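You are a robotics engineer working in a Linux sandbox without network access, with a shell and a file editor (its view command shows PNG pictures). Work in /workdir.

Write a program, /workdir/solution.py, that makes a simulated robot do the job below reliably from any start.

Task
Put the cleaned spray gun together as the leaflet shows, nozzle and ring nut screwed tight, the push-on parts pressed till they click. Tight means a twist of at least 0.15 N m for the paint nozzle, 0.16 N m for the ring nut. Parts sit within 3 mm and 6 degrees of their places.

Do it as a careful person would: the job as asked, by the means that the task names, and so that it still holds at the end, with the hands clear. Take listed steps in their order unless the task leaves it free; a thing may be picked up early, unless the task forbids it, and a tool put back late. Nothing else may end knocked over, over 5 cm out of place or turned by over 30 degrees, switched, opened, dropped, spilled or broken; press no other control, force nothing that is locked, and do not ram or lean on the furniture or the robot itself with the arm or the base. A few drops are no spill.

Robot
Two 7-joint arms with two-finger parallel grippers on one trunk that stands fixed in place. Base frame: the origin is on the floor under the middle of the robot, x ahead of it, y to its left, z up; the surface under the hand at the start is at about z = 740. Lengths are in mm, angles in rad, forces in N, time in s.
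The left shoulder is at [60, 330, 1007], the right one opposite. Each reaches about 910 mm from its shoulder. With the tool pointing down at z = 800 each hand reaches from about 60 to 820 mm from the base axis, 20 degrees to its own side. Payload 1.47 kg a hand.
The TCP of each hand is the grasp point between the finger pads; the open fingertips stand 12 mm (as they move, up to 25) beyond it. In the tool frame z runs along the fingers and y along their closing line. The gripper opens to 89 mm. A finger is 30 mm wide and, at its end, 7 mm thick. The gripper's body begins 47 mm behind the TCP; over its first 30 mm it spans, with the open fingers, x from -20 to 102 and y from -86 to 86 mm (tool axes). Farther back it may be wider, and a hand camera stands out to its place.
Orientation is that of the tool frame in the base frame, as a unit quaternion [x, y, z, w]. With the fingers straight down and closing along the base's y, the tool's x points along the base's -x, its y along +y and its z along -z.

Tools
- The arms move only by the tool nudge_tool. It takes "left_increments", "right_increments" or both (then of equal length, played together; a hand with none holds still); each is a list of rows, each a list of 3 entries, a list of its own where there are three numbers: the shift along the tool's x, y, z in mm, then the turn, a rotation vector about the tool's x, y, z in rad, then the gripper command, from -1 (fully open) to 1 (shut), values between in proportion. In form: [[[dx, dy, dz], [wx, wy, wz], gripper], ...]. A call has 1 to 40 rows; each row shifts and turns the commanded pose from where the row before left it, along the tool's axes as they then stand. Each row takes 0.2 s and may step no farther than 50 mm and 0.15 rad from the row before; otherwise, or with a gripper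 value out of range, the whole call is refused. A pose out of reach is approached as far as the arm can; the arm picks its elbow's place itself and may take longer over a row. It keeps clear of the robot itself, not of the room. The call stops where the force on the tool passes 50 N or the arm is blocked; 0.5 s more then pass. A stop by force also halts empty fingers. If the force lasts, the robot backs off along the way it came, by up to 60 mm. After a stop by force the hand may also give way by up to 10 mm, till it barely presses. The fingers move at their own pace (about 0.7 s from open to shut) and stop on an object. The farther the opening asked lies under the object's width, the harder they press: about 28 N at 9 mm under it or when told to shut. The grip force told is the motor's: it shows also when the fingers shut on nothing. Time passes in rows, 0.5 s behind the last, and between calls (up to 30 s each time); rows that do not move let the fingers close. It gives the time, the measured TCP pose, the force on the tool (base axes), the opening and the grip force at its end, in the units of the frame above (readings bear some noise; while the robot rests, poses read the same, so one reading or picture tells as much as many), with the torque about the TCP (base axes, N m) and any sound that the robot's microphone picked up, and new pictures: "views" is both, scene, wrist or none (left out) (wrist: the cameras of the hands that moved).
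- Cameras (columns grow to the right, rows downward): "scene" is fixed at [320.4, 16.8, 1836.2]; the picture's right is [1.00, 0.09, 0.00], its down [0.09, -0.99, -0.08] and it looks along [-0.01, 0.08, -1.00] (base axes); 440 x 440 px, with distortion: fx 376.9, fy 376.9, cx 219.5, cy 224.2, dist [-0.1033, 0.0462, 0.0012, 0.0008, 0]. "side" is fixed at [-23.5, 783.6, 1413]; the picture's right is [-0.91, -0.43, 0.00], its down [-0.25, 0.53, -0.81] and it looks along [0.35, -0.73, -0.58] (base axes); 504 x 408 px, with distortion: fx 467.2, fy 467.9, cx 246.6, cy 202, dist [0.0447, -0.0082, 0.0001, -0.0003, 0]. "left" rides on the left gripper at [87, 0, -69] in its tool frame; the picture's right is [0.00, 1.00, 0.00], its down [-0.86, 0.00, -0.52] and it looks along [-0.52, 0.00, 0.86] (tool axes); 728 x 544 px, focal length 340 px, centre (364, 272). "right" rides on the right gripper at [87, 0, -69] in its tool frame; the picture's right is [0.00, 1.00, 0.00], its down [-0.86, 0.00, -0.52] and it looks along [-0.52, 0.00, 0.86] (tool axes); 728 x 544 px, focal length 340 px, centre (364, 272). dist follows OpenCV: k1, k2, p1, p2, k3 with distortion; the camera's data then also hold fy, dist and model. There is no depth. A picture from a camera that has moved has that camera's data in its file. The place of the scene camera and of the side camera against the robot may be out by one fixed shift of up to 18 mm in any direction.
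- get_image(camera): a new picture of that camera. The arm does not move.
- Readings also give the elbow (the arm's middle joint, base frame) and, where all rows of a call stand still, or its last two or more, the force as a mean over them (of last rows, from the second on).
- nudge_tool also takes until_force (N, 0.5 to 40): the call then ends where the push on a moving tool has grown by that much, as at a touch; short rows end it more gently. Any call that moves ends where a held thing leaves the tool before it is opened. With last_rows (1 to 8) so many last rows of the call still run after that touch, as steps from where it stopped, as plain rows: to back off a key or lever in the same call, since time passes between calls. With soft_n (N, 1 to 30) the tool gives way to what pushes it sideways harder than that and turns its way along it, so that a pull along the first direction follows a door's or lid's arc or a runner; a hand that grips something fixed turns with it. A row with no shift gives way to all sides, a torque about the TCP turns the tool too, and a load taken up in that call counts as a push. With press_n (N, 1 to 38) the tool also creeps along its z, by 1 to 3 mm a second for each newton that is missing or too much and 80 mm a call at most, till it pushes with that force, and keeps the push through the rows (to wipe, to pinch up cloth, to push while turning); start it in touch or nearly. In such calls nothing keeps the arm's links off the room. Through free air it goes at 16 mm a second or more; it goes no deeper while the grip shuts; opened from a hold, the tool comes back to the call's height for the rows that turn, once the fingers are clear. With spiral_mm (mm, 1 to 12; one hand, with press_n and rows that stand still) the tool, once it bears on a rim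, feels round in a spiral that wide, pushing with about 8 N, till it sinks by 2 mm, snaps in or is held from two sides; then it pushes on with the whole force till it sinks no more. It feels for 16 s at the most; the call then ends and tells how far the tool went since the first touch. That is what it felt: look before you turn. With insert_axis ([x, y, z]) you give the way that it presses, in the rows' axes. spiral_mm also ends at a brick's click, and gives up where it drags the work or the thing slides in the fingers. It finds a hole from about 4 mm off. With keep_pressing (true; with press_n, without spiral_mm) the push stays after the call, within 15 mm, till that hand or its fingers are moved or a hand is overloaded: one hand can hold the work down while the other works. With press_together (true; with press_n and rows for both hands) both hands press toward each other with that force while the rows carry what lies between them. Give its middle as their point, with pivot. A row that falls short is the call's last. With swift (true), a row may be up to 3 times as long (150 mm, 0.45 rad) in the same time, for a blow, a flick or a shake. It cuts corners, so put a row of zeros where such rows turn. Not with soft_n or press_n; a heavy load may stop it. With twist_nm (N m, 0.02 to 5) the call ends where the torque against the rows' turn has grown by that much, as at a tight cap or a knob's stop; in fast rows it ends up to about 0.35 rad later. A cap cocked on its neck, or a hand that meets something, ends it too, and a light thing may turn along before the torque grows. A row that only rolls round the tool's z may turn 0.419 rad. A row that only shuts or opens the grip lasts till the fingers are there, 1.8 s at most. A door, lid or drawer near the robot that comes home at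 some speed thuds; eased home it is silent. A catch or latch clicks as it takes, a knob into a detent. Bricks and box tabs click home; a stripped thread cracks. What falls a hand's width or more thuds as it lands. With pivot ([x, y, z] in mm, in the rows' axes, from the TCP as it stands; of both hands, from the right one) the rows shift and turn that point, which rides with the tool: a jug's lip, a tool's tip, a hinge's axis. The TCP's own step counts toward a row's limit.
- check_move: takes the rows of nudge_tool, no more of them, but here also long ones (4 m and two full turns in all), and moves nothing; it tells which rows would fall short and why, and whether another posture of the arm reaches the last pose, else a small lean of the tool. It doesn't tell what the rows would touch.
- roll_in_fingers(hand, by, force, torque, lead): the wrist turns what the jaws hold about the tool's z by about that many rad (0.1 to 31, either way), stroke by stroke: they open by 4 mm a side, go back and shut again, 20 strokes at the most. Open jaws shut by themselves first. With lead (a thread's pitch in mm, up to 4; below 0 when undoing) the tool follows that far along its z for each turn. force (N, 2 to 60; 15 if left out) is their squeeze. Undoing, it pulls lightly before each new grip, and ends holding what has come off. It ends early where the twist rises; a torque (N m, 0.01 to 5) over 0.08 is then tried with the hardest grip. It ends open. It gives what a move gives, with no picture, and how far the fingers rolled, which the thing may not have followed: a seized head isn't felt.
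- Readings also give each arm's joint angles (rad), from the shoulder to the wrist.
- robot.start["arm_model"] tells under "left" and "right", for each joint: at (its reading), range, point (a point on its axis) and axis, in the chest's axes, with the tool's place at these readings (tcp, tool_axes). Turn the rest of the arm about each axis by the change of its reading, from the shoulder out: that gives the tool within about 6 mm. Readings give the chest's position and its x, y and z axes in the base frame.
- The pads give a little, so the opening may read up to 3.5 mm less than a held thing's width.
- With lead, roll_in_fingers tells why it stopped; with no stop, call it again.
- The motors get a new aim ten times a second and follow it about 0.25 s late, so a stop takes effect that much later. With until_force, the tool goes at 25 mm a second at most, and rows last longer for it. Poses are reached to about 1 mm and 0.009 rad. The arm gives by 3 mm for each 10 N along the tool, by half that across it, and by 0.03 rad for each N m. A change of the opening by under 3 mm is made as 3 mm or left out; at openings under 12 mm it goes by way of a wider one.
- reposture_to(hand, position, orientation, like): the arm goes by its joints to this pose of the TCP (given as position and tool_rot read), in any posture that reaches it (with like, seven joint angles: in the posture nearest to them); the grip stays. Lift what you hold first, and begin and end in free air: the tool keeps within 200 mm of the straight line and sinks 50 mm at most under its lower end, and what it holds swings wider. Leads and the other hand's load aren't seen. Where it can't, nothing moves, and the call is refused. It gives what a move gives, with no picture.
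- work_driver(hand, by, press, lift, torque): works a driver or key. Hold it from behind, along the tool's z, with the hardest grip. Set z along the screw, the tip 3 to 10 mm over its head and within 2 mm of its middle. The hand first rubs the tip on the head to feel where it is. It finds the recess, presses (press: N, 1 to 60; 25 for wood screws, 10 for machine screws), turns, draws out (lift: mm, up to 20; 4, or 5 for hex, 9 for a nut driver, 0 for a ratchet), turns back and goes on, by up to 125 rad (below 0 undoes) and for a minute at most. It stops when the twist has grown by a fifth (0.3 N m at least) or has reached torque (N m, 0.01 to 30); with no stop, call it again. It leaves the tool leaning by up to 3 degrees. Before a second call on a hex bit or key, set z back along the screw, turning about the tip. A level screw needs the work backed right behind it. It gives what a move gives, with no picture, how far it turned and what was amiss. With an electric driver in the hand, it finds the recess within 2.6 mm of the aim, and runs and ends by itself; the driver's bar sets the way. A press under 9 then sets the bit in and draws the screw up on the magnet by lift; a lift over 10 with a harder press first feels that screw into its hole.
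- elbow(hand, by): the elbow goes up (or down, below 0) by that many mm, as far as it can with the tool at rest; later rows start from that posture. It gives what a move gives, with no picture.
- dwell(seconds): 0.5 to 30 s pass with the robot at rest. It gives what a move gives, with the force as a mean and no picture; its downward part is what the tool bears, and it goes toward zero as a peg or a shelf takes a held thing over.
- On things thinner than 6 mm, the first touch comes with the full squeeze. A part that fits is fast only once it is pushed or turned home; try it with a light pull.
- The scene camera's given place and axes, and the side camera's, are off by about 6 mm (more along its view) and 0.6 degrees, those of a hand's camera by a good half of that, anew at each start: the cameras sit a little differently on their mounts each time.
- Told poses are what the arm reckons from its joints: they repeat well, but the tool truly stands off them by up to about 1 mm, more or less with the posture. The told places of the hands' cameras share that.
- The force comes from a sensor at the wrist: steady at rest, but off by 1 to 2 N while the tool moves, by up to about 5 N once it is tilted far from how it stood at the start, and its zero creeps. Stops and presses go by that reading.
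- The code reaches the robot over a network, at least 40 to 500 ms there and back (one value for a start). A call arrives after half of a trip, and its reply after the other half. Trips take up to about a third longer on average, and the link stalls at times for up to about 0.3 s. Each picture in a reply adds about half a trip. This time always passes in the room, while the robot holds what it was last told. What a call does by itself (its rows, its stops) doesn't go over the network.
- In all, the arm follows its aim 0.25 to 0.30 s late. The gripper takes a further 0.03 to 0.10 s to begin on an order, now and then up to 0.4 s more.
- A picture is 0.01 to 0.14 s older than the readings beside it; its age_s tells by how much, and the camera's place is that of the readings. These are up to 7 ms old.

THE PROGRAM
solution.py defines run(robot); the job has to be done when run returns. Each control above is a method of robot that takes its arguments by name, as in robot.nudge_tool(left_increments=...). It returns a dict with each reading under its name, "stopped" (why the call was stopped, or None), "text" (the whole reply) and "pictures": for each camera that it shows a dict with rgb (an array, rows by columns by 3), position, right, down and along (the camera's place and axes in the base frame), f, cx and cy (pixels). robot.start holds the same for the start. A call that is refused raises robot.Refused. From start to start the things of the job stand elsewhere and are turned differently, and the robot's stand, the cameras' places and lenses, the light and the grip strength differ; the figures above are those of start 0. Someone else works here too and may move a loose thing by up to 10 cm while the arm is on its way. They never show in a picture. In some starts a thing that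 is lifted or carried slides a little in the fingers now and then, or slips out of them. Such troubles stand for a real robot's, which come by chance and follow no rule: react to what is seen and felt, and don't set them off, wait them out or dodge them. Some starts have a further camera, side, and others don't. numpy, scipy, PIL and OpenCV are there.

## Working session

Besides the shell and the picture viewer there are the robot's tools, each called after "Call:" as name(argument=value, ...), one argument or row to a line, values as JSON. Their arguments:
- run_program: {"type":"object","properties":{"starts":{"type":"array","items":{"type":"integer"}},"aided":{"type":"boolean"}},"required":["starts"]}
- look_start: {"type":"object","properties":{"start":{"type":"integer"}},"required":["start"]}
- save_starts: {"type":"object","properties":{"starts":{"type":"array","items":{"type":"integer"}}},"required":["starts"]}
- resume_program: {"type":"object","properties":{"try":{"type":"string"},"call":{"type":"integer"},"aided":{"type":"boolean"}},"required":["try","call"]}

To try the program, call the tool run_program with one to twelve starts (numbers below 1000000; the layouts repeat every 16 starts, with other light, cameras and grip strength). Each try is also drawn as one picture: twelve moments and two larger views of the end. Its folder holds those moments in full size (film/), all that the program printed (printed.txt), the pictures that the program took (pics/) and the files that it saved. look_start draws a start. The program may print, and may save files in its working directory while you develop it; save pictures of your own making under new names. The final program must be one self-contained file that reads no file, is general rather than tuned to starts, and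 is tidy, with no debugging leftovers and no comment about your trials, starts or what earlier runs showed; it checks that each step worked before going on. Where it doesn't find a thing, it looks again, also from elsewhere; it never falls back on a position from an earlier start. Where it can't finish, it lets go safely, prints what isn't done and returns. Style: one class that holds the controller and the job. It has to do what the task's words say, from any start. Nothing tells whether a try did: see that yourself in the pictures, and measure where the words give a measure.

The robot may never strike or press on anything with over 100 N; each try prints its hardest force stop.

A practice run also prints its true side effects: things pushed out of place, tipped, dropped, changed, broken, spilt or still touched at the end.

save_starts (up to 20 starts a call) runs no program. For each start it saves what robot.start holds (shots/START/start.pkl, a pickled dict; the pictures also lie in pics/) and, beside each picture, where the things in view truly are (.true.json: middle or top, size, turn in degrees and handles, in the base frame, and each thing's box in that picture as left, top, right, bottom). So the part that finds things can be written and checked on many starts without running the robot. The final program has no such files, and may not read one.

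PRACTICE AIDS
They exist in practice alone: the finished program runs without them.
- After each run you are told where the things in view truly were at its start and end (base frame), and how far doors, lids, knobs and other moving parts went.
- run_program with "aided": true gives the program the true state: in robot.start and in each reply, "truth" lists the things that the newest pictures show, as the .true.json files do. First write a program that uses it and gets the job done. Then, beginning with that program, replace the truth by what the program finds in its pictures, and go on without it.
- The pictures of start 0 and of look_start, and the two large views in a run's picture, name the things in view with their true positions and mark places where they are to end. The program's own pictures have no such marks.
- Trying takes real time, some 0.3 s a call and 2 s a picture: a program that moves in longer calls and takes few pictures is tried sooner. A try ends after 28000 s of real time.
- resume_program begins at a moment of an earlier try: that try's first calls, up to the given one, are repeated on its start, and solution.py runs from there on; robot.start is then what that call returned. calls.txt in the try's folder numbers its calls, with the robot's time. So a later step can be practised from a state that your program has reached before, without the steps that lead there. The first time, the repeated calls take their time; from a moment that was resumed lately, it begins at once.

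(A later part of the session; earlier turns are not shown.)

```bash
cd /workdir; cat src/a_geometry.py src/b_models.py
```

```text
import heapq
from contextlib import suppress
from functools import lru_cache
from itertools import combinations, islice, product
from typing import NamedTuple

import cv2
import numpy as np
from scipy.optimize import least_squares
from scipy.spatial.transform import Rotation

inv = np.linalg.inv
norm = np.linalg.norm
radians = np.radians
UP = np.array([0.0, 0.0, 1.0])
HANDS = ("left", "right")
OPEN = 88.8
HOVER = 60.0        # how far short of a grasp the hand stops to look
RETREAT = 45.0      # how far it draws back from a part
HIGH = 970.0        # a height of the TCP at which it clears the gun
LOOKING = 0.54      # the lean at which its camera looks straight down
STEPS = 24          # the most that one part is given


# ---------------------------------------------------------------- poses

def frame(position=(0, 0, 0), turn=(0, 0, 0)):
    """A 4 x 4 pose from a position and a rotation vector."""
    pose = np.eye(4)
    pose[:3, :3] = Rotation.from_rotvec(np.array(turn, float)).as_matrix()
    pose[:3, 3] = position
    return pose


def apply(pose, points):
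    return np.asarray(points, float) @ pose[:3, :3].T + pose[:3, 3]


def turn_of(pose):
    return Rotation.from_matrix(pose[:3, :3]).as_rotvec()


def shifted(pose, by):
    return frame(by) @ pose


def backed(tool, by):
    return tool @ frame((0, 0, -by))


def raised(pose, height):
    return shifted(pose, max(height - pose[2, 3], 0) * UP)


def circle(count):
    """Level directions all round."""
    a = np.linspace(0, 2 * np.pi, count, endpoint=False)
    return np.stack([np.cos(a), np.sin(a), 0 * a], 1)


def wrap(angle, period=2 * np.pi):
    return (angle + period / 2) % period - period / 2


def angle_between(a, b):
    return np.arctan2(norm(np.cross(a, b)), np.dot(a, b))


def swing(a, b):
    """The shortest rotation vector that takes direction a to direction b."""
    axis = np.cross(a, b)
    if norm(axis) < 1e-9:
        return np.array([angle_between(a, b), 0.0, 0.0])
    return axis / norm(axis) * angle_between(a, b)


def onto(pose, goal):
    """The smallest motion that puts a pose's origin and z axis on those of the goal."""
    return frame(goal[:3, 3], swing(pose[:3, 2], goal[:3, 2])) @ frame(-pose[:3, 3])


def pointing_down(position, azimuth, lean=0.0):
    """A tool pose with the camera on the side of the azimuth; a positive lean raises the camera."""
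    return frame(position, (0, 0, azimuth)) @ frame(turn=(np.pi, 0, 0)) @ frame(turn=(0, lean, 0))


def lean_and_azimuth(tool):
    lean = swing(-UP, tool[:3, 2])
    side = (frame(turn=-lean) @ tool)[:3, 0]
    return lean, np.arctan2(side[1], side[0])


# ---------------------------------------------------------------- solids
# A shape is a list of solids, each (kind, pose, figures).

def turned(*profile, at=np.eye(4)):
    """A solid of revolution; its (radius, height) corners run out along the foot and up the outside."""
    return "turned", at, np.array(profile, float)


def block(low, high, at=np.eye(4)):
    return "block", at, np.sort(np.array([low, high], float), 0)


def rod(radius, low, high, at=np.eye(4)):
    return turned((0, low), (radius, low), (radius, high), (0, high), at=at)


def placed(shape, pose):
    return [(kind, pose @ at, figures) for kind, at, figures in shape]


def turned_edges(profile, eye, step):
    """Corner circles and side contours: points, tangents, outward offsets and whether they bound the view."""
    runs = np.roll(profile, -1, 0) - profile
    normals = np.stack([runs[:, 1], -runs[:, 0]], 1) / norm(runs, axis=1)[:, None]
    for (r, z), run, normal, before in zip(profile, runs, normals, np.roll(normals, 1, 0)):
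        if r > 0:
            radial = circle(int(2 * np.pi * r / step) + 4)
            points = r * radial + z * UP
            faces = [n[0] * radial + n[1] * UP for n in (normal, before)]
            facing = [((eye - points) * face).sum(1) for face in faces]
            yield points, np.cross(UP, radial), faces[0] + faces[1], facing[0] * facing[1] < 0
        count = int(norm(run) / step)
        if run[1] > 0 and count:
            grazing = (r - normal[1] * (eye[2] - z) / normal[0]) / max(norm(eye[:2]), 1e-6)
            for side in (-1, 1) if abs(grazing) < 1 else ():
                a = np.arctan2(eye[1], eye[0]) + side * np.arccos(grazing)
                plane = np.array([[np.cos(a), np.sin(a), 0], UP])
                along = (np.arange(count)[:, None] + 0.5) / count
                yield (((r, z) + along * run) @ plane, np.tile(run @ plane / norm(run), (count, 1)),
                       np.tile(normal @ plane, (count, 1)), np.ones(count, bool))


def block_edges(corners, eye, step):
    axes = np.eye(3)
    for i, j, k in ((0, 1, 2), (1, 2, 0), (2, 0, 1)):
        count = int(np.ptp(corners[:, i]) / step)
        for a, b in ((0, 0), (0, 1), (1, 0), (1, 1)):
            points = np.outer(np.linspace(*corners[:, i], count + 2)[1:-1], axes[i])
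            points += corners[a, j] * axes[j] + corners[b, k] * axes[k]
            faces = (2 * a - 1) * axes[j], (2 * b - 1) * axes[k]
            yield (points, np.tile(axes[i], (count, 1)), np.tile(faces[0] + faces[1], (count, 1)),
                   ((eye - points) @ faces[0]) * ((eye - points) @ faces[1]) < 0)


def hidden(shape, points, eye):
    """Which of the points the shape hides from the eye."""
    hit = np.zeros(len(points), bool)
    for kind, at, figures in shape:
        start = (points - at[:3, 3]) @ at[:3, :3]
        ray = (eye - points) @ at[:3, :3]
        with np.errstate(all="ignore"):
            t = (bounds(kind, figures)[:, None] - start) / ray
            enter, leave = t.min(0).max(1), t.max(0).min(1)
            boxed = (leave > np.maximum(enter, 0)) & (enter < 1)
            if kind == "block" or not boxed.any():
                hit |= boxed
                continue
            a, b, c = [(p[:, :2] * q[:, :2]).sum(1) for p, q in ((ray, ray), (ray, start), (start, start))]
            for (r0, z0), (r1, z1) in zip(figures, np.roll(figures, -1, 0)):
                if z0 == z1:
                    t = (z0 - start[:, 2]) / ray[:, 2]
                    radius = np.sqrt(a * t * t + 2 * b * t + c)
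                    hit |= (t > 0) & (t < 1) & ((radius - r0) * (radius - r1) < 0)
                elif r0 or r1:
                    slope = (r1 - r0) / (z1 - z0)
                    u, v = r0 + slope * (start[:, 2] - z0), slope * ray[:, 2]
                    root = np.sqrt((b - u * v) ** 2 - (a - v * v) * (c - u * u))
                    for t in (u * v - b + np.array([-root, root])) / (a - v * v):
                        z = start[:, 2] + t * ray[:, 2]
                        hit |= (t > 0) & (t < 1) & ((z - z0) * (z - z1) < 0)
    return hit


def edges(shape, eye, step):
    """The shape's edges as seen from the eye: points, tangents and whether they are contours."""
    found = []
    for kind, at, figures in shape:
        local_eye = (eye - at[:3, 3]) @ at[:3, :3]
        for points, tangents, outward, contour in (turned_edges if kind == "turned" else block_edges)(
                figures, local_eye, step):
            found.append((apply(at, points), tangents @ at[:3, :3].T, outward @ at[:3, :3].T, contour))
    points, tangents, outward, contour = map(np.concatenate, zip(*found))
    seen = ~hidden(shape, points + 0.1 * outward, eye)
    return points[seen], tangents[seen], contour[seen]


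def bounds(kind, figures):
    if kind == "block":
        return figures
    radius = figures[:, 0].max()
    return np.array([[-radius, -radius, figures[:, 1].min()], [radius, radius, figures[:, 1].max()]])


def packed(shape):
    """A shape as arrays for quick distances: axes, middles, half sizes, roundness and half extents."""
    limits = np.array([bounds(kind, figures) for kind, _, figures in shape])
    poses = np.array([at for _, at, _ in shape])
    axes, halves = poses[:, :3, :3], (limits[:, 1] - limits[:, 0]) / 2
    return (axes, np.einsum("nij,nj->ni", axes, limits.mean(1)) + poses[:, :3, 3], halves,
            [kind == "turned" for kind, _, _ in shape], np.einsum("nij,nj->ni", abs(axes), halves))


def distances(solids, points, limit):
    """How near each point comes to packed solids, up to a limit; turned ones count as full cylinders."""
    axes, middles, halves, rounded, extents = solids
    points = np.ascontiguousarray(points.T)
    low, high = points.min(1) - limit, points.max(1) + limit
    nearest = np.full(points.shape[1], float(limit))
    for i in np.flatnonzero(((middles + extents > low) & (middles - extents < high)).all(1)):
        gaps = abs(axes[i].T @ (points - middles[i][:, None]))
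        if rounded[i]:
            gaps[1] = np.sqrt(gaps[0] ** 2 + gaps[1] ** 2)
        gaps = (gaps - halves[i][:, None])[int(rounded[i]):]
        nearest = np.minimum(nearest, np.sqrt((np.maximum(gaps, 0) ** 2).sum(0)) + np.minimum(gaps.max(0), 0))
    return nearest


def hull(shape, margin=0.0):
    """The shape, grown by a margin, with each turned solid as a stack of full cylinders."""
    solids = []
    for kind, at, figures in shape:
        if kind == "block":
            solids.append(block(figures[0] - margin, figures[1] + margin, at))
        else:
            solids += [rod(max(r0, r1) + margin, z0 - margin, z1 + margin, at)
                       for (r0, z0), (r1, z1) in zip(figures, figures[1:]) if z1 > z0]
    return solids


def surface(shape, step):
    """Points all over the shape's outside."""
    found = []
    for kind, at, figures in shape:
        low, high = bounds(kind, figures)
        axes = [np.linspace(a, b, int(np.ceil((b - a) / step)) + 1) for a, b in zip(low, high)]
        points = np.stack(np.meshgrid(*axes), -1).reshape(-1, 3)
        points = points[((points == low) | (points == high)).any(1)]
        if kind == "turned":
            points[:, :2] *= (high[0] / np.maximum(norm(points[:, :2], axis=1), high[0]))[:, None]
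        found.append(apply(at, points))
    return np.vstack(found)


# ---------------------------------------------------------------- the hand

def fingertip(width):
    """How far the fingertips stand beyond the TCP; they swing on links of 55 mm."""
    return np.sqrt(55.0 ** 2 - (width / 2 - 8.9) ** 2) - 30.0


def fingers(width, margin=0.0):
    """Pads, their backs and the links, in the tool frame."""
    tip, pad = fingertip(width), width / 2
    blocks = [((-15, pad, tip - 46), (15, pad + 8, tip)), ((-13, pad, tip - 46), (13, pad + 15, tip - 9)),
              ((-16, pad - 6, -50), (16, pad + 24, tip - 40)), ((-8, pad, -80), (8, 0.75 * pad + 56, tip - 58))]
    return [block(np.subtract(low, margin), np.add(high, margin), frame(turn=(0, 0, side)))
            for low, high in blocks for side in (0, np.pi)]


MOUNT = frame((86.75, 0, -69.45), (0, -0.5435, 0)) @ frame(turn=(0, 0, np.pi / 2))
HAND = [block((-23, -54, -75), (38, 54, -47)), block((-38, -52, -175), (40, 52, -75)),
        block((-58, -18, -124), (-30, 18, -79)), block((40, -6, -128), (90, 6, -92)),
        block((-14, -14, -28), (14, 14, 0), frame((87, 0, -69), (0, -0.543, 0))),
        rod(58, -250, -165), rod(125, -300, -195)]


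@lru_cache(None)
def hand_points(width):
    """Points on the fingers, their links, the gripper's body and the wrist, each with a margin for its coarseness."""
    return ((surface(fingers(width)[:4], 6), 0), (surface(fingers(width)[4:], 8), 1),
            (surface(HAND[:5], 11), 2), (surface(HAND[5:], 30), 5))


def clearance(solids, tools, width, limit=8.0):
    """How near the hand comes to packed solids at any of the poses, up to a limit."""
    for tool in tools:
        for points, margin in hand_points(round(width)):
            limit = min(limit, distances(solids, apply(tool, points), limit + margin).min() - margin)
            if limit < 0:
                return limit
    return limit


def fingertip_edges(width):
    """Points along the edges of the finger ends, dense enough for the smallest posts."""
    tip = fingertip(width)
    rim = [(x, tip) for x in np.linspace(-15, 15, 16)] + [(x, tip - z) for x in (-15, 15) for z in range(2, 16, 2)]
    return np.array([(x, side * (width / 2 + y), z) for x, z in rim for y in (0, 4, 8) for side in (-1, 1)])


# ---------------------------------------------------------------- the gun, its bench and its parts
# Gun frame: on the table under the barrel, z up the barrel, y from the grip to the filter housing.

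TABLE_HEIGHT = 740.0
CUP_AXIS = frame((0, 0, 100), (np.pi / 2, 0, 0))
GUN = [
    turned((0, 24), (20.6, 24), (20.6, 125), (11, 125), (11, 134.4), (10.4, 135), (7.6, 135), (7.6, 106), (0, 106)),
    turned((0, 47), (17, 47), (17, 75), (14.6, 75), (14.6, 84.2), (13.1, 84.2), (13.1, 48), (0, 48),
           at=frame((0, 60, 0))),
    turned((0, 52.5), (11.9, 52.5), (11.9, 69.8), (4, 69.8), (4, 78.8), (3.1, 79.7), (0, 79.7), at=frame((-56, 0, 0))),
    turned((0, 18), (11, 18), (11, 61.8), (29, 61.8), (32, 65), (32, 71.9), (19.9, 71.9), (19.9, 84), (6.5, 84),
           (5.3, 82.8), (5.3, 70), (0, 70), at=CUP_AXIS),
] + [rod(3.4, 15, 15.5, frame((x, y, 0))) for x in (-33, 33) for y in (-138, 88)]
GUN_REST = [block((-45, -150, 0), (45, 100, 15)), block((-50, -8, 50), (-19, 8, 68)), block((-10, 19, 36), (10, 46, 56)),
            block((-14, -135, 22), (14, -19, 62)), block((-9, -95, 62), (9, -19, 72)),
            block((-7, -154, 35), (7, -135, 49))]
MATS = [block((-185, 115, 0), (120, 320, 6)), block((-180, -335, 0), (95, -205, 6))]
HOLDERS = [block((-165, 190, 0), (-135, 220, 33)), rod(4, 0, 24, frame((-150, 140, 0))),
           rod(13.5, 0, 15, frame((-150, 280, 0))), block((13, -286.3, 0), (83, -268.3, 26))] + [
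    block((x + side * inner, y - half, 0), (x + side * inner + side * 4, y + half, top))
    for x, places, inner, half, top in ((-60, (-235, -305), 5.8, 4, 23), (-144, (-263, -280), 11.4, 2, 24.5))
    for y in places for side in (-1, 1)]
SCREWS = [rod(6, 0, 7, frame((x, y, 0))) for xs, ys in (((-177, 112), (123, 312)), ((-172, 87), (-327, -213)))
          for x in xs for y in ys]
NEIGHBOURS = [block((-180, 455, 0), (85, 545, 8)), block((-3, 462, 0), (73, 538, 75)),
              block((-96, 469, 0), (-34, 531, 37)), block((-164, 481, 0), (-126, 519, 31)),
              block((-190, 595, 0), (90, 900, 20)), block((-190, 685, 0), (90, 900, 200)),
              block((0, 490, 0), (100, 950, 330), frame((140, 0, 0), (0, radians(30), 0))),
              block((200, 490, 0), (350, 950, 100))]
TABLE = [block((-230, -400, -50), (450, 950, 0))]
LEAFLET = [block((0, -210, 0), (3, 210, 302), frame((0, 0, 2), (0, radians(30), 0)))]
LEAFLET_ROOM = [block((-4, -215, 0), (60, 215, 306), frame(turn=(0, radians(30), 0))), block((-5, -215, 0), (198, 215, 3))]


class Part(NamedTuple):
    """A part stands on z = 0 of its own frame, with the end that goes on first at the bottom."""
    shape: list
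    seat: np.ndarray    # its pose in the gun frame
    lead: float         # how far over the seat it is clear of the gun,
    guided: float       # and how far over it it may be let go
    width: float        # the diameter that is gripped,
    zone: tuple         # and the heights between which it has it
    ledge: tuple        # the height that the fingers must stay over, and how far to each side of the axis
    short: float = 0.0  # how far over the seat the fingers meet the gun


PARTS = {
    "fan knob": Part(
        [turned((4.3, 0), (11.9, 0), (11.9, 14.3), (9.6, 16.8), (0, 16.8), (0, 11), (4.3, 11))],
        frame((-56, 0, 70)), lead=10, guided=6, width=23.7, zone=(1, 14), ledge=(2, 4)),
    "air filter": Part(
        [turned((0, 0.3), (11.8, 0.3), (11.8, 3), (11.8, 38.4), (11.8, 41.2), (0, 41.2))],
        frame((0, 60, 50)), lead=35, guided=20, width=23.6, zone=(1, 41), ledge=(29, 10), short=6.5),
    "filter cover": Part(
        [turned((15.3, 0), (18.95, 0), (18.95, 18.65), (17, 20.7), (0, 20.7), (0, 18), (15.3, 18))],
        frame((0, 60, 76)), lead=16, guided=5.5, width=37.9, zone=(1, 18), ledge=(3, 4)),
    "valve spring": Part(
        [turned((4.7, 0), (6.05, 0), (6.05, 35.6), (4.7, 35.6))],
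        frame((0, 0, 105)), lead=30, guided=18, width=12.6, zone=(0, 36), ledge=(24, 10), short=7.5),
    "valve stem": Part(
        [turned((0, 0), (2.5, 0), (3.45, 1), (3.45, 24.2), (6.5, 24.2), (6.5, 32.7), (2.4, 32.7), (2.4, 49), (0, 51))],
        frame((0, 0, 117)), lead=24, guided=15, width=12.8, zone=(24, 33), ledge=(24, 2)),
    "nozzle seal": Part(
        [turned((11.55, 0.9), (12.25, 0.2), (15.25, 0.2), (15.95, 0.9), (15.95, 3.05), (15.25, 3.75), (12.25, 3.75),
                (11.55, 3.05))],
        frame((0, 0, 125)), lead=10, guided=7, width=31, zone=(0.5, 3.5), ledge=(-3, 14), short=3),
    "paint nozzle": Part(
        [turned((11.7, 0), (14.9, 0), (14.9, 13.8), (11.3, 20.3), (10.6, 24.3), (5, 30.3), (5, 40.3), (2.9, 42.2),
                (0, 42.2), (0, 9), (11.7, 9))],
        frame((0, 0, 129)), lead=40, guided=5.8, width=29.4, zone=(0.5, 13.5), ledge=(-5, 14), short=3),
    "air baffle": Part(
        [turned((16.9, 0), (20.35, 0), (20.35, 11.8), (16.9, 11.8))],
        frame((0, 0, 125)), lead=46, guided=10, width=40.9, zone=(0.5, 11.5), ledge=(1.5, 5)),
    "air cap": Part(
        [turned((16, 0), (20.4, 0), (20.4, 3.9), (17.6, 3.9), (17.6, 29.9), (6, 29.9), (6, 26), (16, 26)),
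         block((9.4, -3.75, 29.9), (16.2, 3.75, 41.4)), block((-16.2, -3.75, 29.9), (-9.4, 3.75, 41.4))],
        frame((0, 0, 137), (0, 0, np.pi / 2)), lead=34, guided=5, width=35.3, zone=(5, 29), ledge=(10, 11)),
    "ring nut": Part(
        [turned((22, 0), (26.65, 0), (26.65, 28.5), (18.35, 28.5), (18.35, 25), (22, 25))],
        frame((0, 0, 116.5)), lead=63, guided=9, width=53.4, zone=(1, 25), ledge=(6, 4), short=6),
    "cup gasket": Part(
        [turned((20.8, 0.4), (28.95, 0.4), (28.95, 4.6), (20.8, 4.6))],
        CUP_AXIS @ frame((0, 0, 72)), lead=12, guided=9.2, width=4.2, zone=(0.5, 4.5), ledge=(-4.5, 14), short=7.5),
    "suction tube": Part(
        [turned((3, 0.4), (5.05, 0.4), (5.05, 13.1), (5.05, 16.8), (5.05, 99.6), (3, 99.6))],
        CUP_AXIS @ frame((0, 0, 72)), lead=12, guided=6, width=10.1, zone=(28, 58), ledge=(25, 30)),
    "tube strainer": Part(
        [turned((6.5, 0), (9.5, 0), (10.5, 1), (10.5, 12.5), (10.5, 24.1), (6.5, 28.1), (0, 28.1), (0, 12), (5.5, 12),
                (5.5, 1))],
        CUP_AXIS @ frame((0, 0, 160)), lead=12, guided=6, width=21, zone=(1, 24), ledge=(-20, 4)),
}
SEAL, CAP, GASKET, TUBE, STRAINER = "nozzle seal", "air cap", "cup gasket", "suction tube", "tube strainer"
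# The opening with which the fingers bear on each part that is pressed home.
PUSH_ON = {"fan knob": 0, "filter cover": 0, SEAL: 24.5, GASKET: 46, "suction tube": 0, "tube strainer": 0}
PITCH = {"paint nozzle": 1.0, "ring nut": 2.0}
TIGHT = 0.22
SQUASHED = 16.5     # the seal's width in a firm grip
PINCH = frame((0, 2.5, fingertip(4.2) + 25), (np.pi / 2, 0, 0))    # the gasket, held by the faces of its wall
SLACK = ("air filter", "valve spring", "valve stem")      # these have play in their seats
REVERSIBLE = ("air filter", "valve spring", SEAL, "air baffle")
DARK_BAND = {"suction tube": 15.0, "tube strainer": 6.0}    # its height; it tells the part's two ends apart
IN_HOLDER = {"nozzle seal": frame((-150, 280, 15)), "cup gasket": frame((48, -274.8, 35), (np.pi / 2, 0, 0)),
             "suction tube": frame((-60, -220, 22.5), (np.pi / 2, 0, 0)),
             "tube strainer": frame((-144, -260, 24), (np.pi / 2, 0, 0))}
# Ranges of hue, saturation, brightness against the table's, and contrast to the surroundings.
GREY = (-60, 300), (0, 0.35), (0, 9), (0.25, 9)
BRASS = (27, 58), (0.66, 1), (0.25, 9), (0, 9)
TINTS = {"fan knob": ((7, 29), (0.62, 1), (0.5, 9), (0, 9)), "filter cover": ((172, 198), (0.28, 1), (0.1, 9), (0, 9)),
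         "nozzle seal": ((-12, 8), (0.58, 1), (0.3, 9), (0, 9)), "air baffle": ((210, 236), (0.42, 1), (0.1, 9), (0, 9)),
         "ring nut": ((-60, 300), (0, 0.4), (0, 0.55), (0, 9)), "cup gasket": ((100, 145), (0.4, 1), (0.1, 9), (0, 9)),
         "tube strainer": ((242, 280), (0.22, 1), (0.15, 9), (0, 9)), "paint nozzle": BRASS, "air cap": BRASS,
         "air filter": GREY, "valve spring": GREY, "valve stem": GREY, "suction tube": GREY}


def length_of(name):
    return max(bounds(kind, figures)[1, 2] for kind, _, figures in PARTS[name].shape)


def radius_of(name):
    return norm(skin(name)[:, :2], axis=1).max()


def leeway_of(name):
    """How far over its seat a part may stand before it is made fast."""
    if name in PITCH:
        return PARTS[name].guided - 1
    return PARTS[name].guided + 3 * (name == GASKET) if name in PUSH_ON else 2.5


def middle_of(name, pose):
    return apply(pose, length_of(name) / 2 * UP)


def is_seated(name, pose, leeway):
    """Whether a pose in the frame of the seat is on it, or no more than the leeway over it."""
    x, y, height = middle_of(name, pose) - length_of(name) / 2 * UP
    tilt = np.degrees(angle_between(pose[:3, 2], UP))
    yaw = np.degrees(wrap(np.arctan2(pose[1, 0], pose[0, 0]), np.pi))
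    allowed = 16 if name in (SEAL, GASKET) and leeway > 3 else 8 if name in SLACK else 5
    return -2.5 < height < leeway and np.hypot(x, y) < 2.5 and tilt < allowed and (name != CAP or abs(yaw) < 4.5)


def reversed_pose(name, pose):
    return pose @ frame(length_of(name) * UP, (np.pi, 0, 0))


@lru_cache(None)
def skin(name):
    """Points all over a part."""
    found = []
    for solid in PARTS[name].shape:
        if solid[0] == "block":
            found.append(surface([solid], 4))
            continue
        for corner, following in zip(solid[2], np.roll(solid[2], -1, 0)):
            rings = np.linspace(corner, following, int(norm(following - corner) / 4) + 1, endpoint=False)
            found += [r * circle(48) + z * UP for r, z in rings if r > 0]
    return np.vstack(found)


def lowered(name, pose, floor):
    """A part's pose, let down onto a packed floor."""
    for _ in range(3):
        pose = shifted(pose, -distances(floor, apply(pose, skin(name)), 30).min() * UP)
    return pose


def overhang(name, pose, floor):
    """How far a part's middle is beyond all its points of contact with a packed floor, and which way."""
    points = apply(pose, skin(name))
    gaps = distances(floor, points, 30)
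    ways = circle(24)
    reach = ((points - middle_of(name, pose))[gaps < gaps.min() + 1.0] @ ways.T).max(0)
    return -reach.min(), ways[reach.argmin()]


def rests(name, pose, floor):
    return overhang(name, pose, floor)[0] < 1 + 0.22 * length_of(name) * (abs(pose[2, 2]) < 0.7)


def tipped(name, pose, floor):
    """The pose that a part comes to by tipping over the edge that it stands on."""
    way = overhang(name, pose, floor)[1]
    for _ in range(14):
        middle = middle_of(name, pose)
        pose = lowered(name, frame(middle, 0.05 * np.cross(UP, way)) @ shifted(pose, -middle), floor)
        points = apply(pose, skin(name))
        if (distances(floor, points[(points - middle) @ way > 4.5], 2) < 0.5).any():
            break
    return pose
```

```bash
cd /workdir; cat src/c_vision.py src/d_grasps.py
```

```text
# ---------------------------------------------------------------- pictures
# A view is a dict: the picture, the camera's pose, and what may hide things in it.

def told_pose(picture):
    axes = np.array([picture["right"], picture["down"], picture["along"]]).T
    return frame(picture["position"], Rotation.from_matrix(axes).as_rotvec())


def make_view(picture, offset, mount, correction, width):
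    rgb = np.asarray(picture["rgb"], np.float32)
    soft = cv2.GaussianBlur(rgb, (0, 0), 1.0)
    gx, gy = cv2.Sobel(soft, -1, 1, 0) / 8, cv2.Sobel(soft, -1, 0, 1) / 8
    power = (gx * gx + gy * gy).sum(2)
    floor = 0.1 + 2 * np.sqrt(np.percentile(power, 25)) + 0.02 * norm(cv2.GaussianBlur(rgb, (0, 0), 2), axis=2)
    lines = np.dstack([(gx * gx - gy * gy).sum(2), 2 * (gx * gy).sum(2)]) / (np.sqrt(power) + floor)[..., None] ** 2
    told = shifted(told_pose(picture), offset)
    tool = told @ inv(mount)
    return dict(rgb=cv2.GaussianBlur(rgb, (0, 0), 0.6), lines=np.float32(lines), floor=np.float32(floor),
                told=told, pose=told @ correction, tool=tool, fingers=placed(fingers(width, 0.7), tool),
                f=picture["f"], centre=np.array([picture["cx"], picture["cy"]]) - 0.5)


def project(view, points):
    """Pixels and depths of points."""
    local = (points - view["pose"][:3, 3]) @ view["pose"][:3, :3]
    return local[..., :2] / np.maximum(local[..., 2:], 1.0) * view["f"] + view["centre"], local[..., 2]


def sample(image, pixels):
    flat = pixels.reshape(-1, pixels.shape[-2], 2).astype(np.float32)
    values = cv2.remap(image, flat[..., 0], flat[..., 1], cv2.INTER_LINEAR, borderMode=cv2.BORDER_CONSTANT)
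    return values.reshape(pixels.shape[:-1] + image.shape[2:])


def in_sight(view, points, cover=(), border=5):
    pixels, depth = project(view, points)
    size = np.array(view["rgb"].shape[1::-1])
    inside = (pixels > border).all(1) & (pixels < size - border).all(1) & (depth > 20)
    inside[inside] = ~hidden(view["fingers"] + list(cover), points[inside], view["pose"][:3, 3])
    return inside


def outline(view, shape, cover=(), spacing=2.5):
    """The visible edges of a placed shape: points, pixels, normals in the picture and weights."""
    eye = view["pose"][:3, 3]
    points, tangents, contour = edges(shape, eye, spacing * norm(shape[0][1][:3, 3] - eye) / view["f"])
    keep = in_sight(view, points, cover)
    points, tangents, contour = points[keep], tangents[keep], contour[keep]
    pixels, depth = project(view, points)
    along = (project(view, points + 0.1 * tangents)[0] - pixels) * (10 * depth / view["f"])[:, None]
    length = np.maximum(norm(along, axis=1), 1e-9)
    normals = np.stack([along[:, 1], -along[:, 0]], 1) / length[:, None]
    return points, pixels, normals, np.minimum(length, 1) * np.where(contour, 1.0, 0.4)


def agreement(view, pixels, normals, weights):
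    """How well the picture's edges run along the given ones, from -1 to 1."""
    wanted = np.stack([normals[:, 0] ** 2 - normals[:, 1] ** 2, 2 * normals[:, 0] * normals[:, 1]], 1)
    return (sample(view["lines"], pixels) * wanted).sum(-1) @ weights / (weights.sum() + 2)


def best_shift(view, pixels, normals, weights, reach):
    """The shift of an outline, in pixels, that suits the picture best, and the agreement there."""
    steps = np.arange(-reach, reach + 1, 1.0 if reach < 12 else 1.5)
    shifts = np.stack(np.meshgrid(steps, steps), -1).reshape(-1, 2)
    scores = agreement(view, pixels + shifts[:, None], normals, weights)
    return shifts[scores.argmax()], scores.max()


def nearest_edges(view, pixels, normals, reach):
    """For each outline pixel, the offset of the picture's edge along its normal and how clear that edge is."""
    offsets = np.arange(-reach - 1, reach + 1.01, 0.25)
    across = pixels[:, None] + offsets[:, None] * normals[:, None]
    along = normals[:, None, ::-1] * (1, -1)
    colours = sum(sample(view["rgb"], across + k * along) for k in (-1, 0, 1)) / 3
    slope = norm(colours[:, 6:] - colours[:, :-6], axis=2)
    before, here, after, offsets = slope[:, :-2], slope[:, 1:-1], slope[:, 2:], offsets[4:-4]
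    merit = ((here > before) & (here >= after)) * np.sqrt(here) * np.exp(-0.5 * (offsets / (0.6 * reach)) ** 2)
    best = np.arange(len(pixels)), merit.argmax(1)
    bend = np.minimum(before[best] - 2 * here[best] + after[best], -1e-6)
    offset = offsets[best[1]] + 0.25 * np.clip(0.5 * (before[best] - after[best]) / bend, -1, 1)
    return offset, np.clip(here[best] / sample(view["floor"], pixels) / 5 - 0.25, 0, 1) * (merit[best] > 0)


def fit(shape, pose, views, leeway, cover=(), reaches=(4, 3, 2, 1.5, 1.5), axes=np.eye(3), expected=None):
    """Move a shape's pose till its edges lie on those in the views.

    leeway: how far, along and about the axes, the pose may plausibly lie from the expected one (mm, rad).
    """
    expected = pose if expected is None else expected
    middle = np.mean([apply(at, bounds(kind, figures).mean(0)) for kind, at, figures in shape[:1]], 0)
    stiffness = 1 / np.array(leeway, float) ** 2
    for reach in reaches:
        centre = apply(pose, middle)
        rows, misses, weights = [], [], []
        for view in views:
            points, pixels, normals, weight = outline(view, placed(shape, pose), cover)
            if len(points) < 8:
                continue
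            offset, clearness = nearest_edges(view, pixels, normals, reach)
            camera = view["pose"][:3, :3]
            depth = project(view, points)[1][:, None]
            pull = (view["f"] * normals @ camera[:, :2].T
                    - np.outer(((pixels - view["centre"]) * normals).sum(1), camera[:, 2])) / depth
            rows.append(np.hstack([pull @ axes, np.cross(points - centre, pull) @ axes]))
            misses.append(offset)
            weights.append(weight * clearness)
        if not rows:
            break
        rows, misses, weights = np.vstack(rows), np.concatenate(misses), np.concatenate(weights)
        gone = np.concatenate([(centre - apply(expected, middle)) @ axes, turn_of(pose @ inv(expected)) @ axes])
        change = np.zeros(6)
        for _ in range(5):
            trust = weights / (1 + ((misses - rows @ change) / (0.3 * reach)) ** 2) / (0.5 + 0.5 * reach)
            change = np.linalg.solve(rows.T @ (rows * trust[:, None]) + np.diag(stiffness),
                                     rows.T @ (trust * misses) - stiffness * gone)
        pose = frame(centre + axes @ change[:3], axes @ change[3:]) @ shifted(pose, -centre)
    return pose


def support(shape, pose, views, cover=()):
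    """The agreement of a placed shape with the views, and how much outline that rests on."""
    total = amount = 0.0
    for view in views:
        _, pixels, normals, weights = outline(view, placed(shape, pose), cover)
        if len(pixels):
            total += agreement(view, pixels, normals, weights) * weights.sum()
            amount += weights.sum()
    return total / max(amount, 1e-9), amount


def slide(shape, pose, view, reach, plane=UP, cover=()):
    """Slide a shape, square to a direction, to where its outline suits the view best."""
    points, pixels, normals, weights = outline(view, placed(shape, pose), cover, 4.0)
    if len(points) < 6:
        return pose, -1.0
    shift, score = best_shift(view, pixels, normals, weights, reach)
    centre, eye = points.mean(0), view["pose"][:3, 3]
    ray = view["pose"][:3, :3] @ np.append((project(view, centre)[0] + shift - view["centre"]) / view["f"], 1)
    return shifted(pose, eye + ray * ((centre - eye) @ plane) / (ray @ plane) - centre), score


def stand_on_table(shape, guesses, view):
    """The pose on the table, near one of the guesses, that suits a view from above best, and its support."""
    fits = []
    for pose, _ in sorted((slide(shape, guess, view, 30) for guess in guesses), key=lambda item: -item[1])[:4]:
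        pose = slide(shape, pose, view, 8)[0]
        pose = fit(shape, pose, [view], (20, 20, 3, 0.01, 0.01, 0.3), reaches=(6, 6, 4, 3, 2))
        fits.append((pose, support(shape, pose, [view])[0]))
    return max(fits, key=lambda item: item[1], default=(None, 0.0))


def sweep(shape, pose, views, reach, cover=()):
    """Slide a shape along the table to where its outline suits all the views best."""
    steps = np.arange(-reach, reach + 0.1, 1.25)
    offsets = np.stack(np.meshgrid(steps, steps, 0), -1).reshape(-1, 3)
    total, amount = np.zeros(len(offsets)), 1e-9
    for view in views:
        points, pixels, normals, weights = outline(view, placed(shape, pose), cover, 4.0)
        if len(points):
            shifts = project(view, points.mean(0) + offsets)[0] - project(view, points.mean(0))[0]
            total += agreement(view, pixels + shifts[:, None], normals, weights) * weights.sum()
            amount += weights.sum()
    return shifted(pose, offsets[total.argmax()]), total.max() / amount


def onto_level(view, pixels, height):
    """Where the rays through the pixels meet a level plane."""
    rays = np.concatenate([(pixels - view["centre"]) / view["f"], np.ones(np.shape(pixels)[:-1] + (1,))], -1)
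    rays, eye = rays @ view["pose"][:3, :3].T, view["pose"][:3, 3]
    return eye + rays * (height - eye[2]) / np.minimum(rays[..., 2:], -1e-3)


def tints(view, grey):
    """The picture as hue, saturation, brightness and contrast, against the table's grey."""
    hue, saturation, brightness = cv2.split(cv2.cvtColor(view["rgb"] / grey, cv2.COLOR_RGB2HSV))
    pale = brightness * (saturation < 0.25)
    detail = cv2.morphologyEx(brightness, cv2.MORPH_TOPHAT, np.ones((15, 15))) * (pale > 0.6)
    contrast = cv2.dilate(np.maximum(detail, pale - 1.1), np.ones((3, 3)))
    return np.dstack([(hue + 60) % 360 - 60, saturation, brightness, contrast])


def tinted(view, name, pixels):
    """Which of the pixels have a part's colour."""
    low, high = np.transpose(TINTS[name])
    columns, rows = np.clip(np.round(pixels).astype(int), 0, np.array(view["rgb"].shape[1::-1]) - 1).T
    values = view["tints"][rows, columns]
    return ((values >= low) & (values <= high)).all(1)


def overlap(name, pose, views, cover):
    """How well a part's silhouette coincides with the patch of its colour, from 0 to 1."""
    shape, both, either = placed(PARTS[name].shape, pose), 0, 1
    for view in views:
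        corners, eye = project(view, apply(pose, skin(name)))[0], view["pose"][:3, 3]
        spans = [np.linspace(low - 8, high + 8, 30) for low, high in zip(corners.min(0), corners.max(0))]
        pixels = np.stack(np.meshgrid(*spans), -1).reshape(-1, 2)
        pixels = pixels[in_sight(view, onto_level(view, pixels, middle_of(name, pose)[2]), cover)]
        inside, coloured = hidden(shape, onto_level(view, pixels, TABLE_HEIGHT - 5), eye), tinted(view, name, pixels)
        both, either = both + (inside & coloured).sum(), either + (inside | coloured).sum()
    return both / either


def colour_share(name, pose, views, cover):
    """How much of a part that is in sight has its colour, from 0 to 1."""
    points = apply(pose, skin(name))[::3]
    found = [tinted(view, name, project(view, points[in_sight(view, points, cover)])[0]) for view in views]
    return sum(map(np.sum, found)) / (sum(map(len, found)) + 1)


def askew(name, seat, views):
    """The poses, tilted over its seat, that put most of a part on its colour."""
    middle = frame(length_of(name) / 2 * UP)
    points, found = skin(name)[::len(skin(name)) // 70], []
    for tilt, slope in product(radians(np.arange(7, 64, 7)), circle(24)):
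        pose = seat @ middle @ frame(turn=tilt * np.cross(UP, slope)) @ inv(middle)
        offsets = [aside * slope + up * UP for aside in (-4, -2, 0, 2, 4, 6) for up in range(2, 32, 2)] @ seat[:3, :3].T
        moved = (apply(pose, points) + offsets[:, None]).reshape(-1, 3)
        shares = sum(tinted(view, name, project(view, moved)[0]).reshape(len(offsets), -1).mean(1) for view in views)
        found.append((shares.max(), shifted(pose, offsets[shares.argmax()])))
    return [pose for _, pose in sorted(found, key=lambda item: -item[0])[:5]]


def horns_found(pose, views):
    """The air cap's pose, turned about its axis to where the views show its horns."""
    return max(spun(pose, 10)[:18], key=lambda turned_pose: support(PARTS[CAP].shape[1:], turned_pose, views)[0])


def right_way_round(name, pose, views):
    """The pose, reversed if the part's dark band is at the other end."""
    if name not in DARK_BAND:
        return pose
    poses = pose, reversed_pose(name, pose)
    bands = np.array([apply(way, DARK_BAND[name] * UP) for way in poses])
    shade = np.zeros(2)
    for view in views:
        if in_sight(view, bands).all():
            sight = view["pose"][:3, 3] - bands
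            sight -= np.outer(sight @ pose[:3, 2], pose[:3, 2])
            facing = bands + sight / norm(sight, axis=1)[:, None] * PARTS[name].width / 2
            shade += sample(view["rgb"], project(view, facing)[0])[:, 1]
    return poses[shade.argmin()]


def teal_spots(view):
    """The places on the table under the two largest patches of the gun's colour."""
    red, green, blue = view["rgb"].transpose(2, 0, 1)
    teal = ((green > 1.4 * red + 8) & (blue > 1.3 * red + 8) & (green > 0.75 * blue)).astype(np.uint8)
    _, _, stats, centres = cv2.connectedComponentsWithStats(cv2.dilate(teal, np.ones((5, 5), np.uint8)))
    largest = 1 + np.argsort(-stats[1:, cv2.CC_STAT_AREA])[:2]
    return onto_level(view, centres[largest], TABLE_HEIGHT + 70) - 70 * UP


def hand_eye(sightings, gun):
    """The camera's correction and the gun's pose that best explain (told camera, gun as seen) pairs."""
    middle = frame((0, 0, 110))

    def misses(x):
        errors = [inv(gun @ frame(x[6:9], x[9:]) @ middle) @ told @ frame(x[:3], x[3:6]) @ seen @ middle
                  for told, seen in sightings]
        return np.concatenate([np.append(error[:3, 3], 120 * turn_of(error)) for error in errors]
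                              + [0.05 * x[:3], 20 * x[3:6]])

    x = least_squares(misses, np.zeros(12), loss="soft_l1", f_scale=0.3, x_scale=([1] * 3 + [0.01] * 3) * 2).x
    found = gun @ frame(x[6:9], x[9:]) @ middle
    return frame(x[:3], x[3:6]), frame(found[:3, 3], turn_of(found) * UP) @ inv(middle)


# ---------------------------------------------------------------- ways for a part to lie and to be held

@lru_cache(None)
def attitudes(name):
    """Poses about its middle in which a part may lie: on either end, propped on an edge, or on its side."""
    ends = [0] if name in REVERSIBLE else [0, np.pi]
    turns = [frame(turn=tilt) @ frame(turn=(end, 0, 0)) for end in ends
             for tilt in ((0, 0, 0), (0.3, 0, 0), (-0.3, 0, 0), (0, 0.3, 0), (0, -0.3, 0))]
    step = 7.5 if name == TUBE else 15
    dips = {"paint nozzle": (0, 0.45), "valve stem": (-0.15, 0.2)}.get(name, (0,))
    turns += [frame(turn=yaw * UP) @ frame(turn=(np.pi / 2 + dip, 0, 0))
              for yaw in radians(np.arange(0, 180 * len(ends), step)) for dip in dips]
    return [turn @ frame(-length_of(name) / 2 * UP) for turn in turns]


@lru_cache(None)
def holds(name, slant):
    """Poses of a part in the tool frame, its axis slanted towards the camera, firmest first.

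    Gives the poses, their firmness (1 is full) and whether the fingers stay over the part's ledge.
    """
    if name == GASKET:
        return (frame(turn=radians(slant) * UP) @ PINCH)[None], np.ones(1), np.ones(1, bool)
    part = PARTS[name]
    sin, cos = np.sin(radians(slant)), np.cos(radians(slant))
    middle = np.mean(part.zone)
    along = np.linspace(*part.zone, 25) - middle
    length = part.zone[1] - part.zone[0]
    across, depth = [grid.reshape(-1, 1) for grid in np.meshgrid(np.arange(-18.0, 19), np.arange(-12, 16.1, 0.5))]
    inside = np.clip(np.minimum(15 - abs(across + along * sin), depth + along * cos - 0.5), 0, 3) / 3
    firmness = np.minimum(inside.mean(1) * length / min(length, 9), 1)
    offside = abs(((across + along * sin) * inside).sum(1)) / np.maximum(inside.sum(1), 1e-9)
    merit = firmness + 0.1 * inside.mean(1) - 0.002 * offside - 0.0005 * depth[:, 0]
    x, z = np.array([(x, 0) for x in range(-15, 16)] + [(x, z) for x in (-15, 15) for z in range(1, 60)]).T
    heights, sideways = middle + (x - across) * sin + (z - depth) * cos, (x - across) * cos - (z - depth) * sin
    over = ((heights >= part.ledge[0]) | (abs(sideways) > part.ledge[1])).all(1)
    order = [i for i in np.argsort(-merit) if firmness[i] > 0.2]
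    poses = np.tile(frame(turn=(0, -radians(slant), 0)) @ frame((0, 0, middle), (np.pi, 0, 0)), (len(order), 1, 1))
    poses[:, 0, 3] += across[order, 0]
    poses[:, 2, 3] += fingertip(part.width) - depth[order, 0]
    return poses, firmness[order], over[order]


def firmest_hold(name, pose, slant, floor, direct):
    """Which of the holds is the firmest that keeps the fingers off the floor and, if direct, off the gun."""
    part = PARTS[name]
    poses, _, over = holds(name, slant)
    allowed = np.flatnonzero(over | (not direct))
    tips = np.vstack([fingertip_edges(part.width), fingertip_edges(part.width + 10)])
    tools = pose @ inv(poses[allowed])
    while len(allowed):
        gaps = distances(floor, apply(tools[0], tips), 2)
        if gaps.min() > 1.2:
            return allowed[0]
        still = distances(floor, apply(tools[0], tips[gaps.argmin()]) + tools[:, :3, 3] - tools[0, :3, 3], 2) > 1.2
        still[0] = False
        allowed, tools = allowed[still], tools[still]
    return None


def spun(pose, step=15):
    """The pose turned about its own axis in steps, beginning with its y level."""
    level = np.cross(UP, pose[:3, 2]) if abs(pose[2, 2]) < 0.995 else np.array([0.0, 1.0, 0.0])
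    first = np.arctan2(-level @ pose[:3, 0], level @ pose[:3, 1])
    return [pose @ frame(turn=(0, 0, first + spin)) for spin in radians(np.arange(0, 360, step))]


def lean_of(tool):
    return np.degrees(angle_between(tool[:3, 2], -UP))


def crowding(room):
    """The cost of passing this near to things."""
    return max(8 - room, 0) ** 2 / 6 if room > 1 else np.inf


def cheapest(options, true_cost):
    """Yield (cost, option) in order of true cost, which is worked out late and is never under the guessed one."""
    queue = [(guess, index, False, option) for index, (guess, option) in enumerate(options)]
    heapq.heapify(queue)
    while queue:
        cost, index, known, option = heapq.heappop(queue)
        if known:
            yield cost, option
            continue
        extra, option = true_cost(option)
        if extra < np.inf:
            heapq.heappush(queue, (cost + extra, index, True, option))
```

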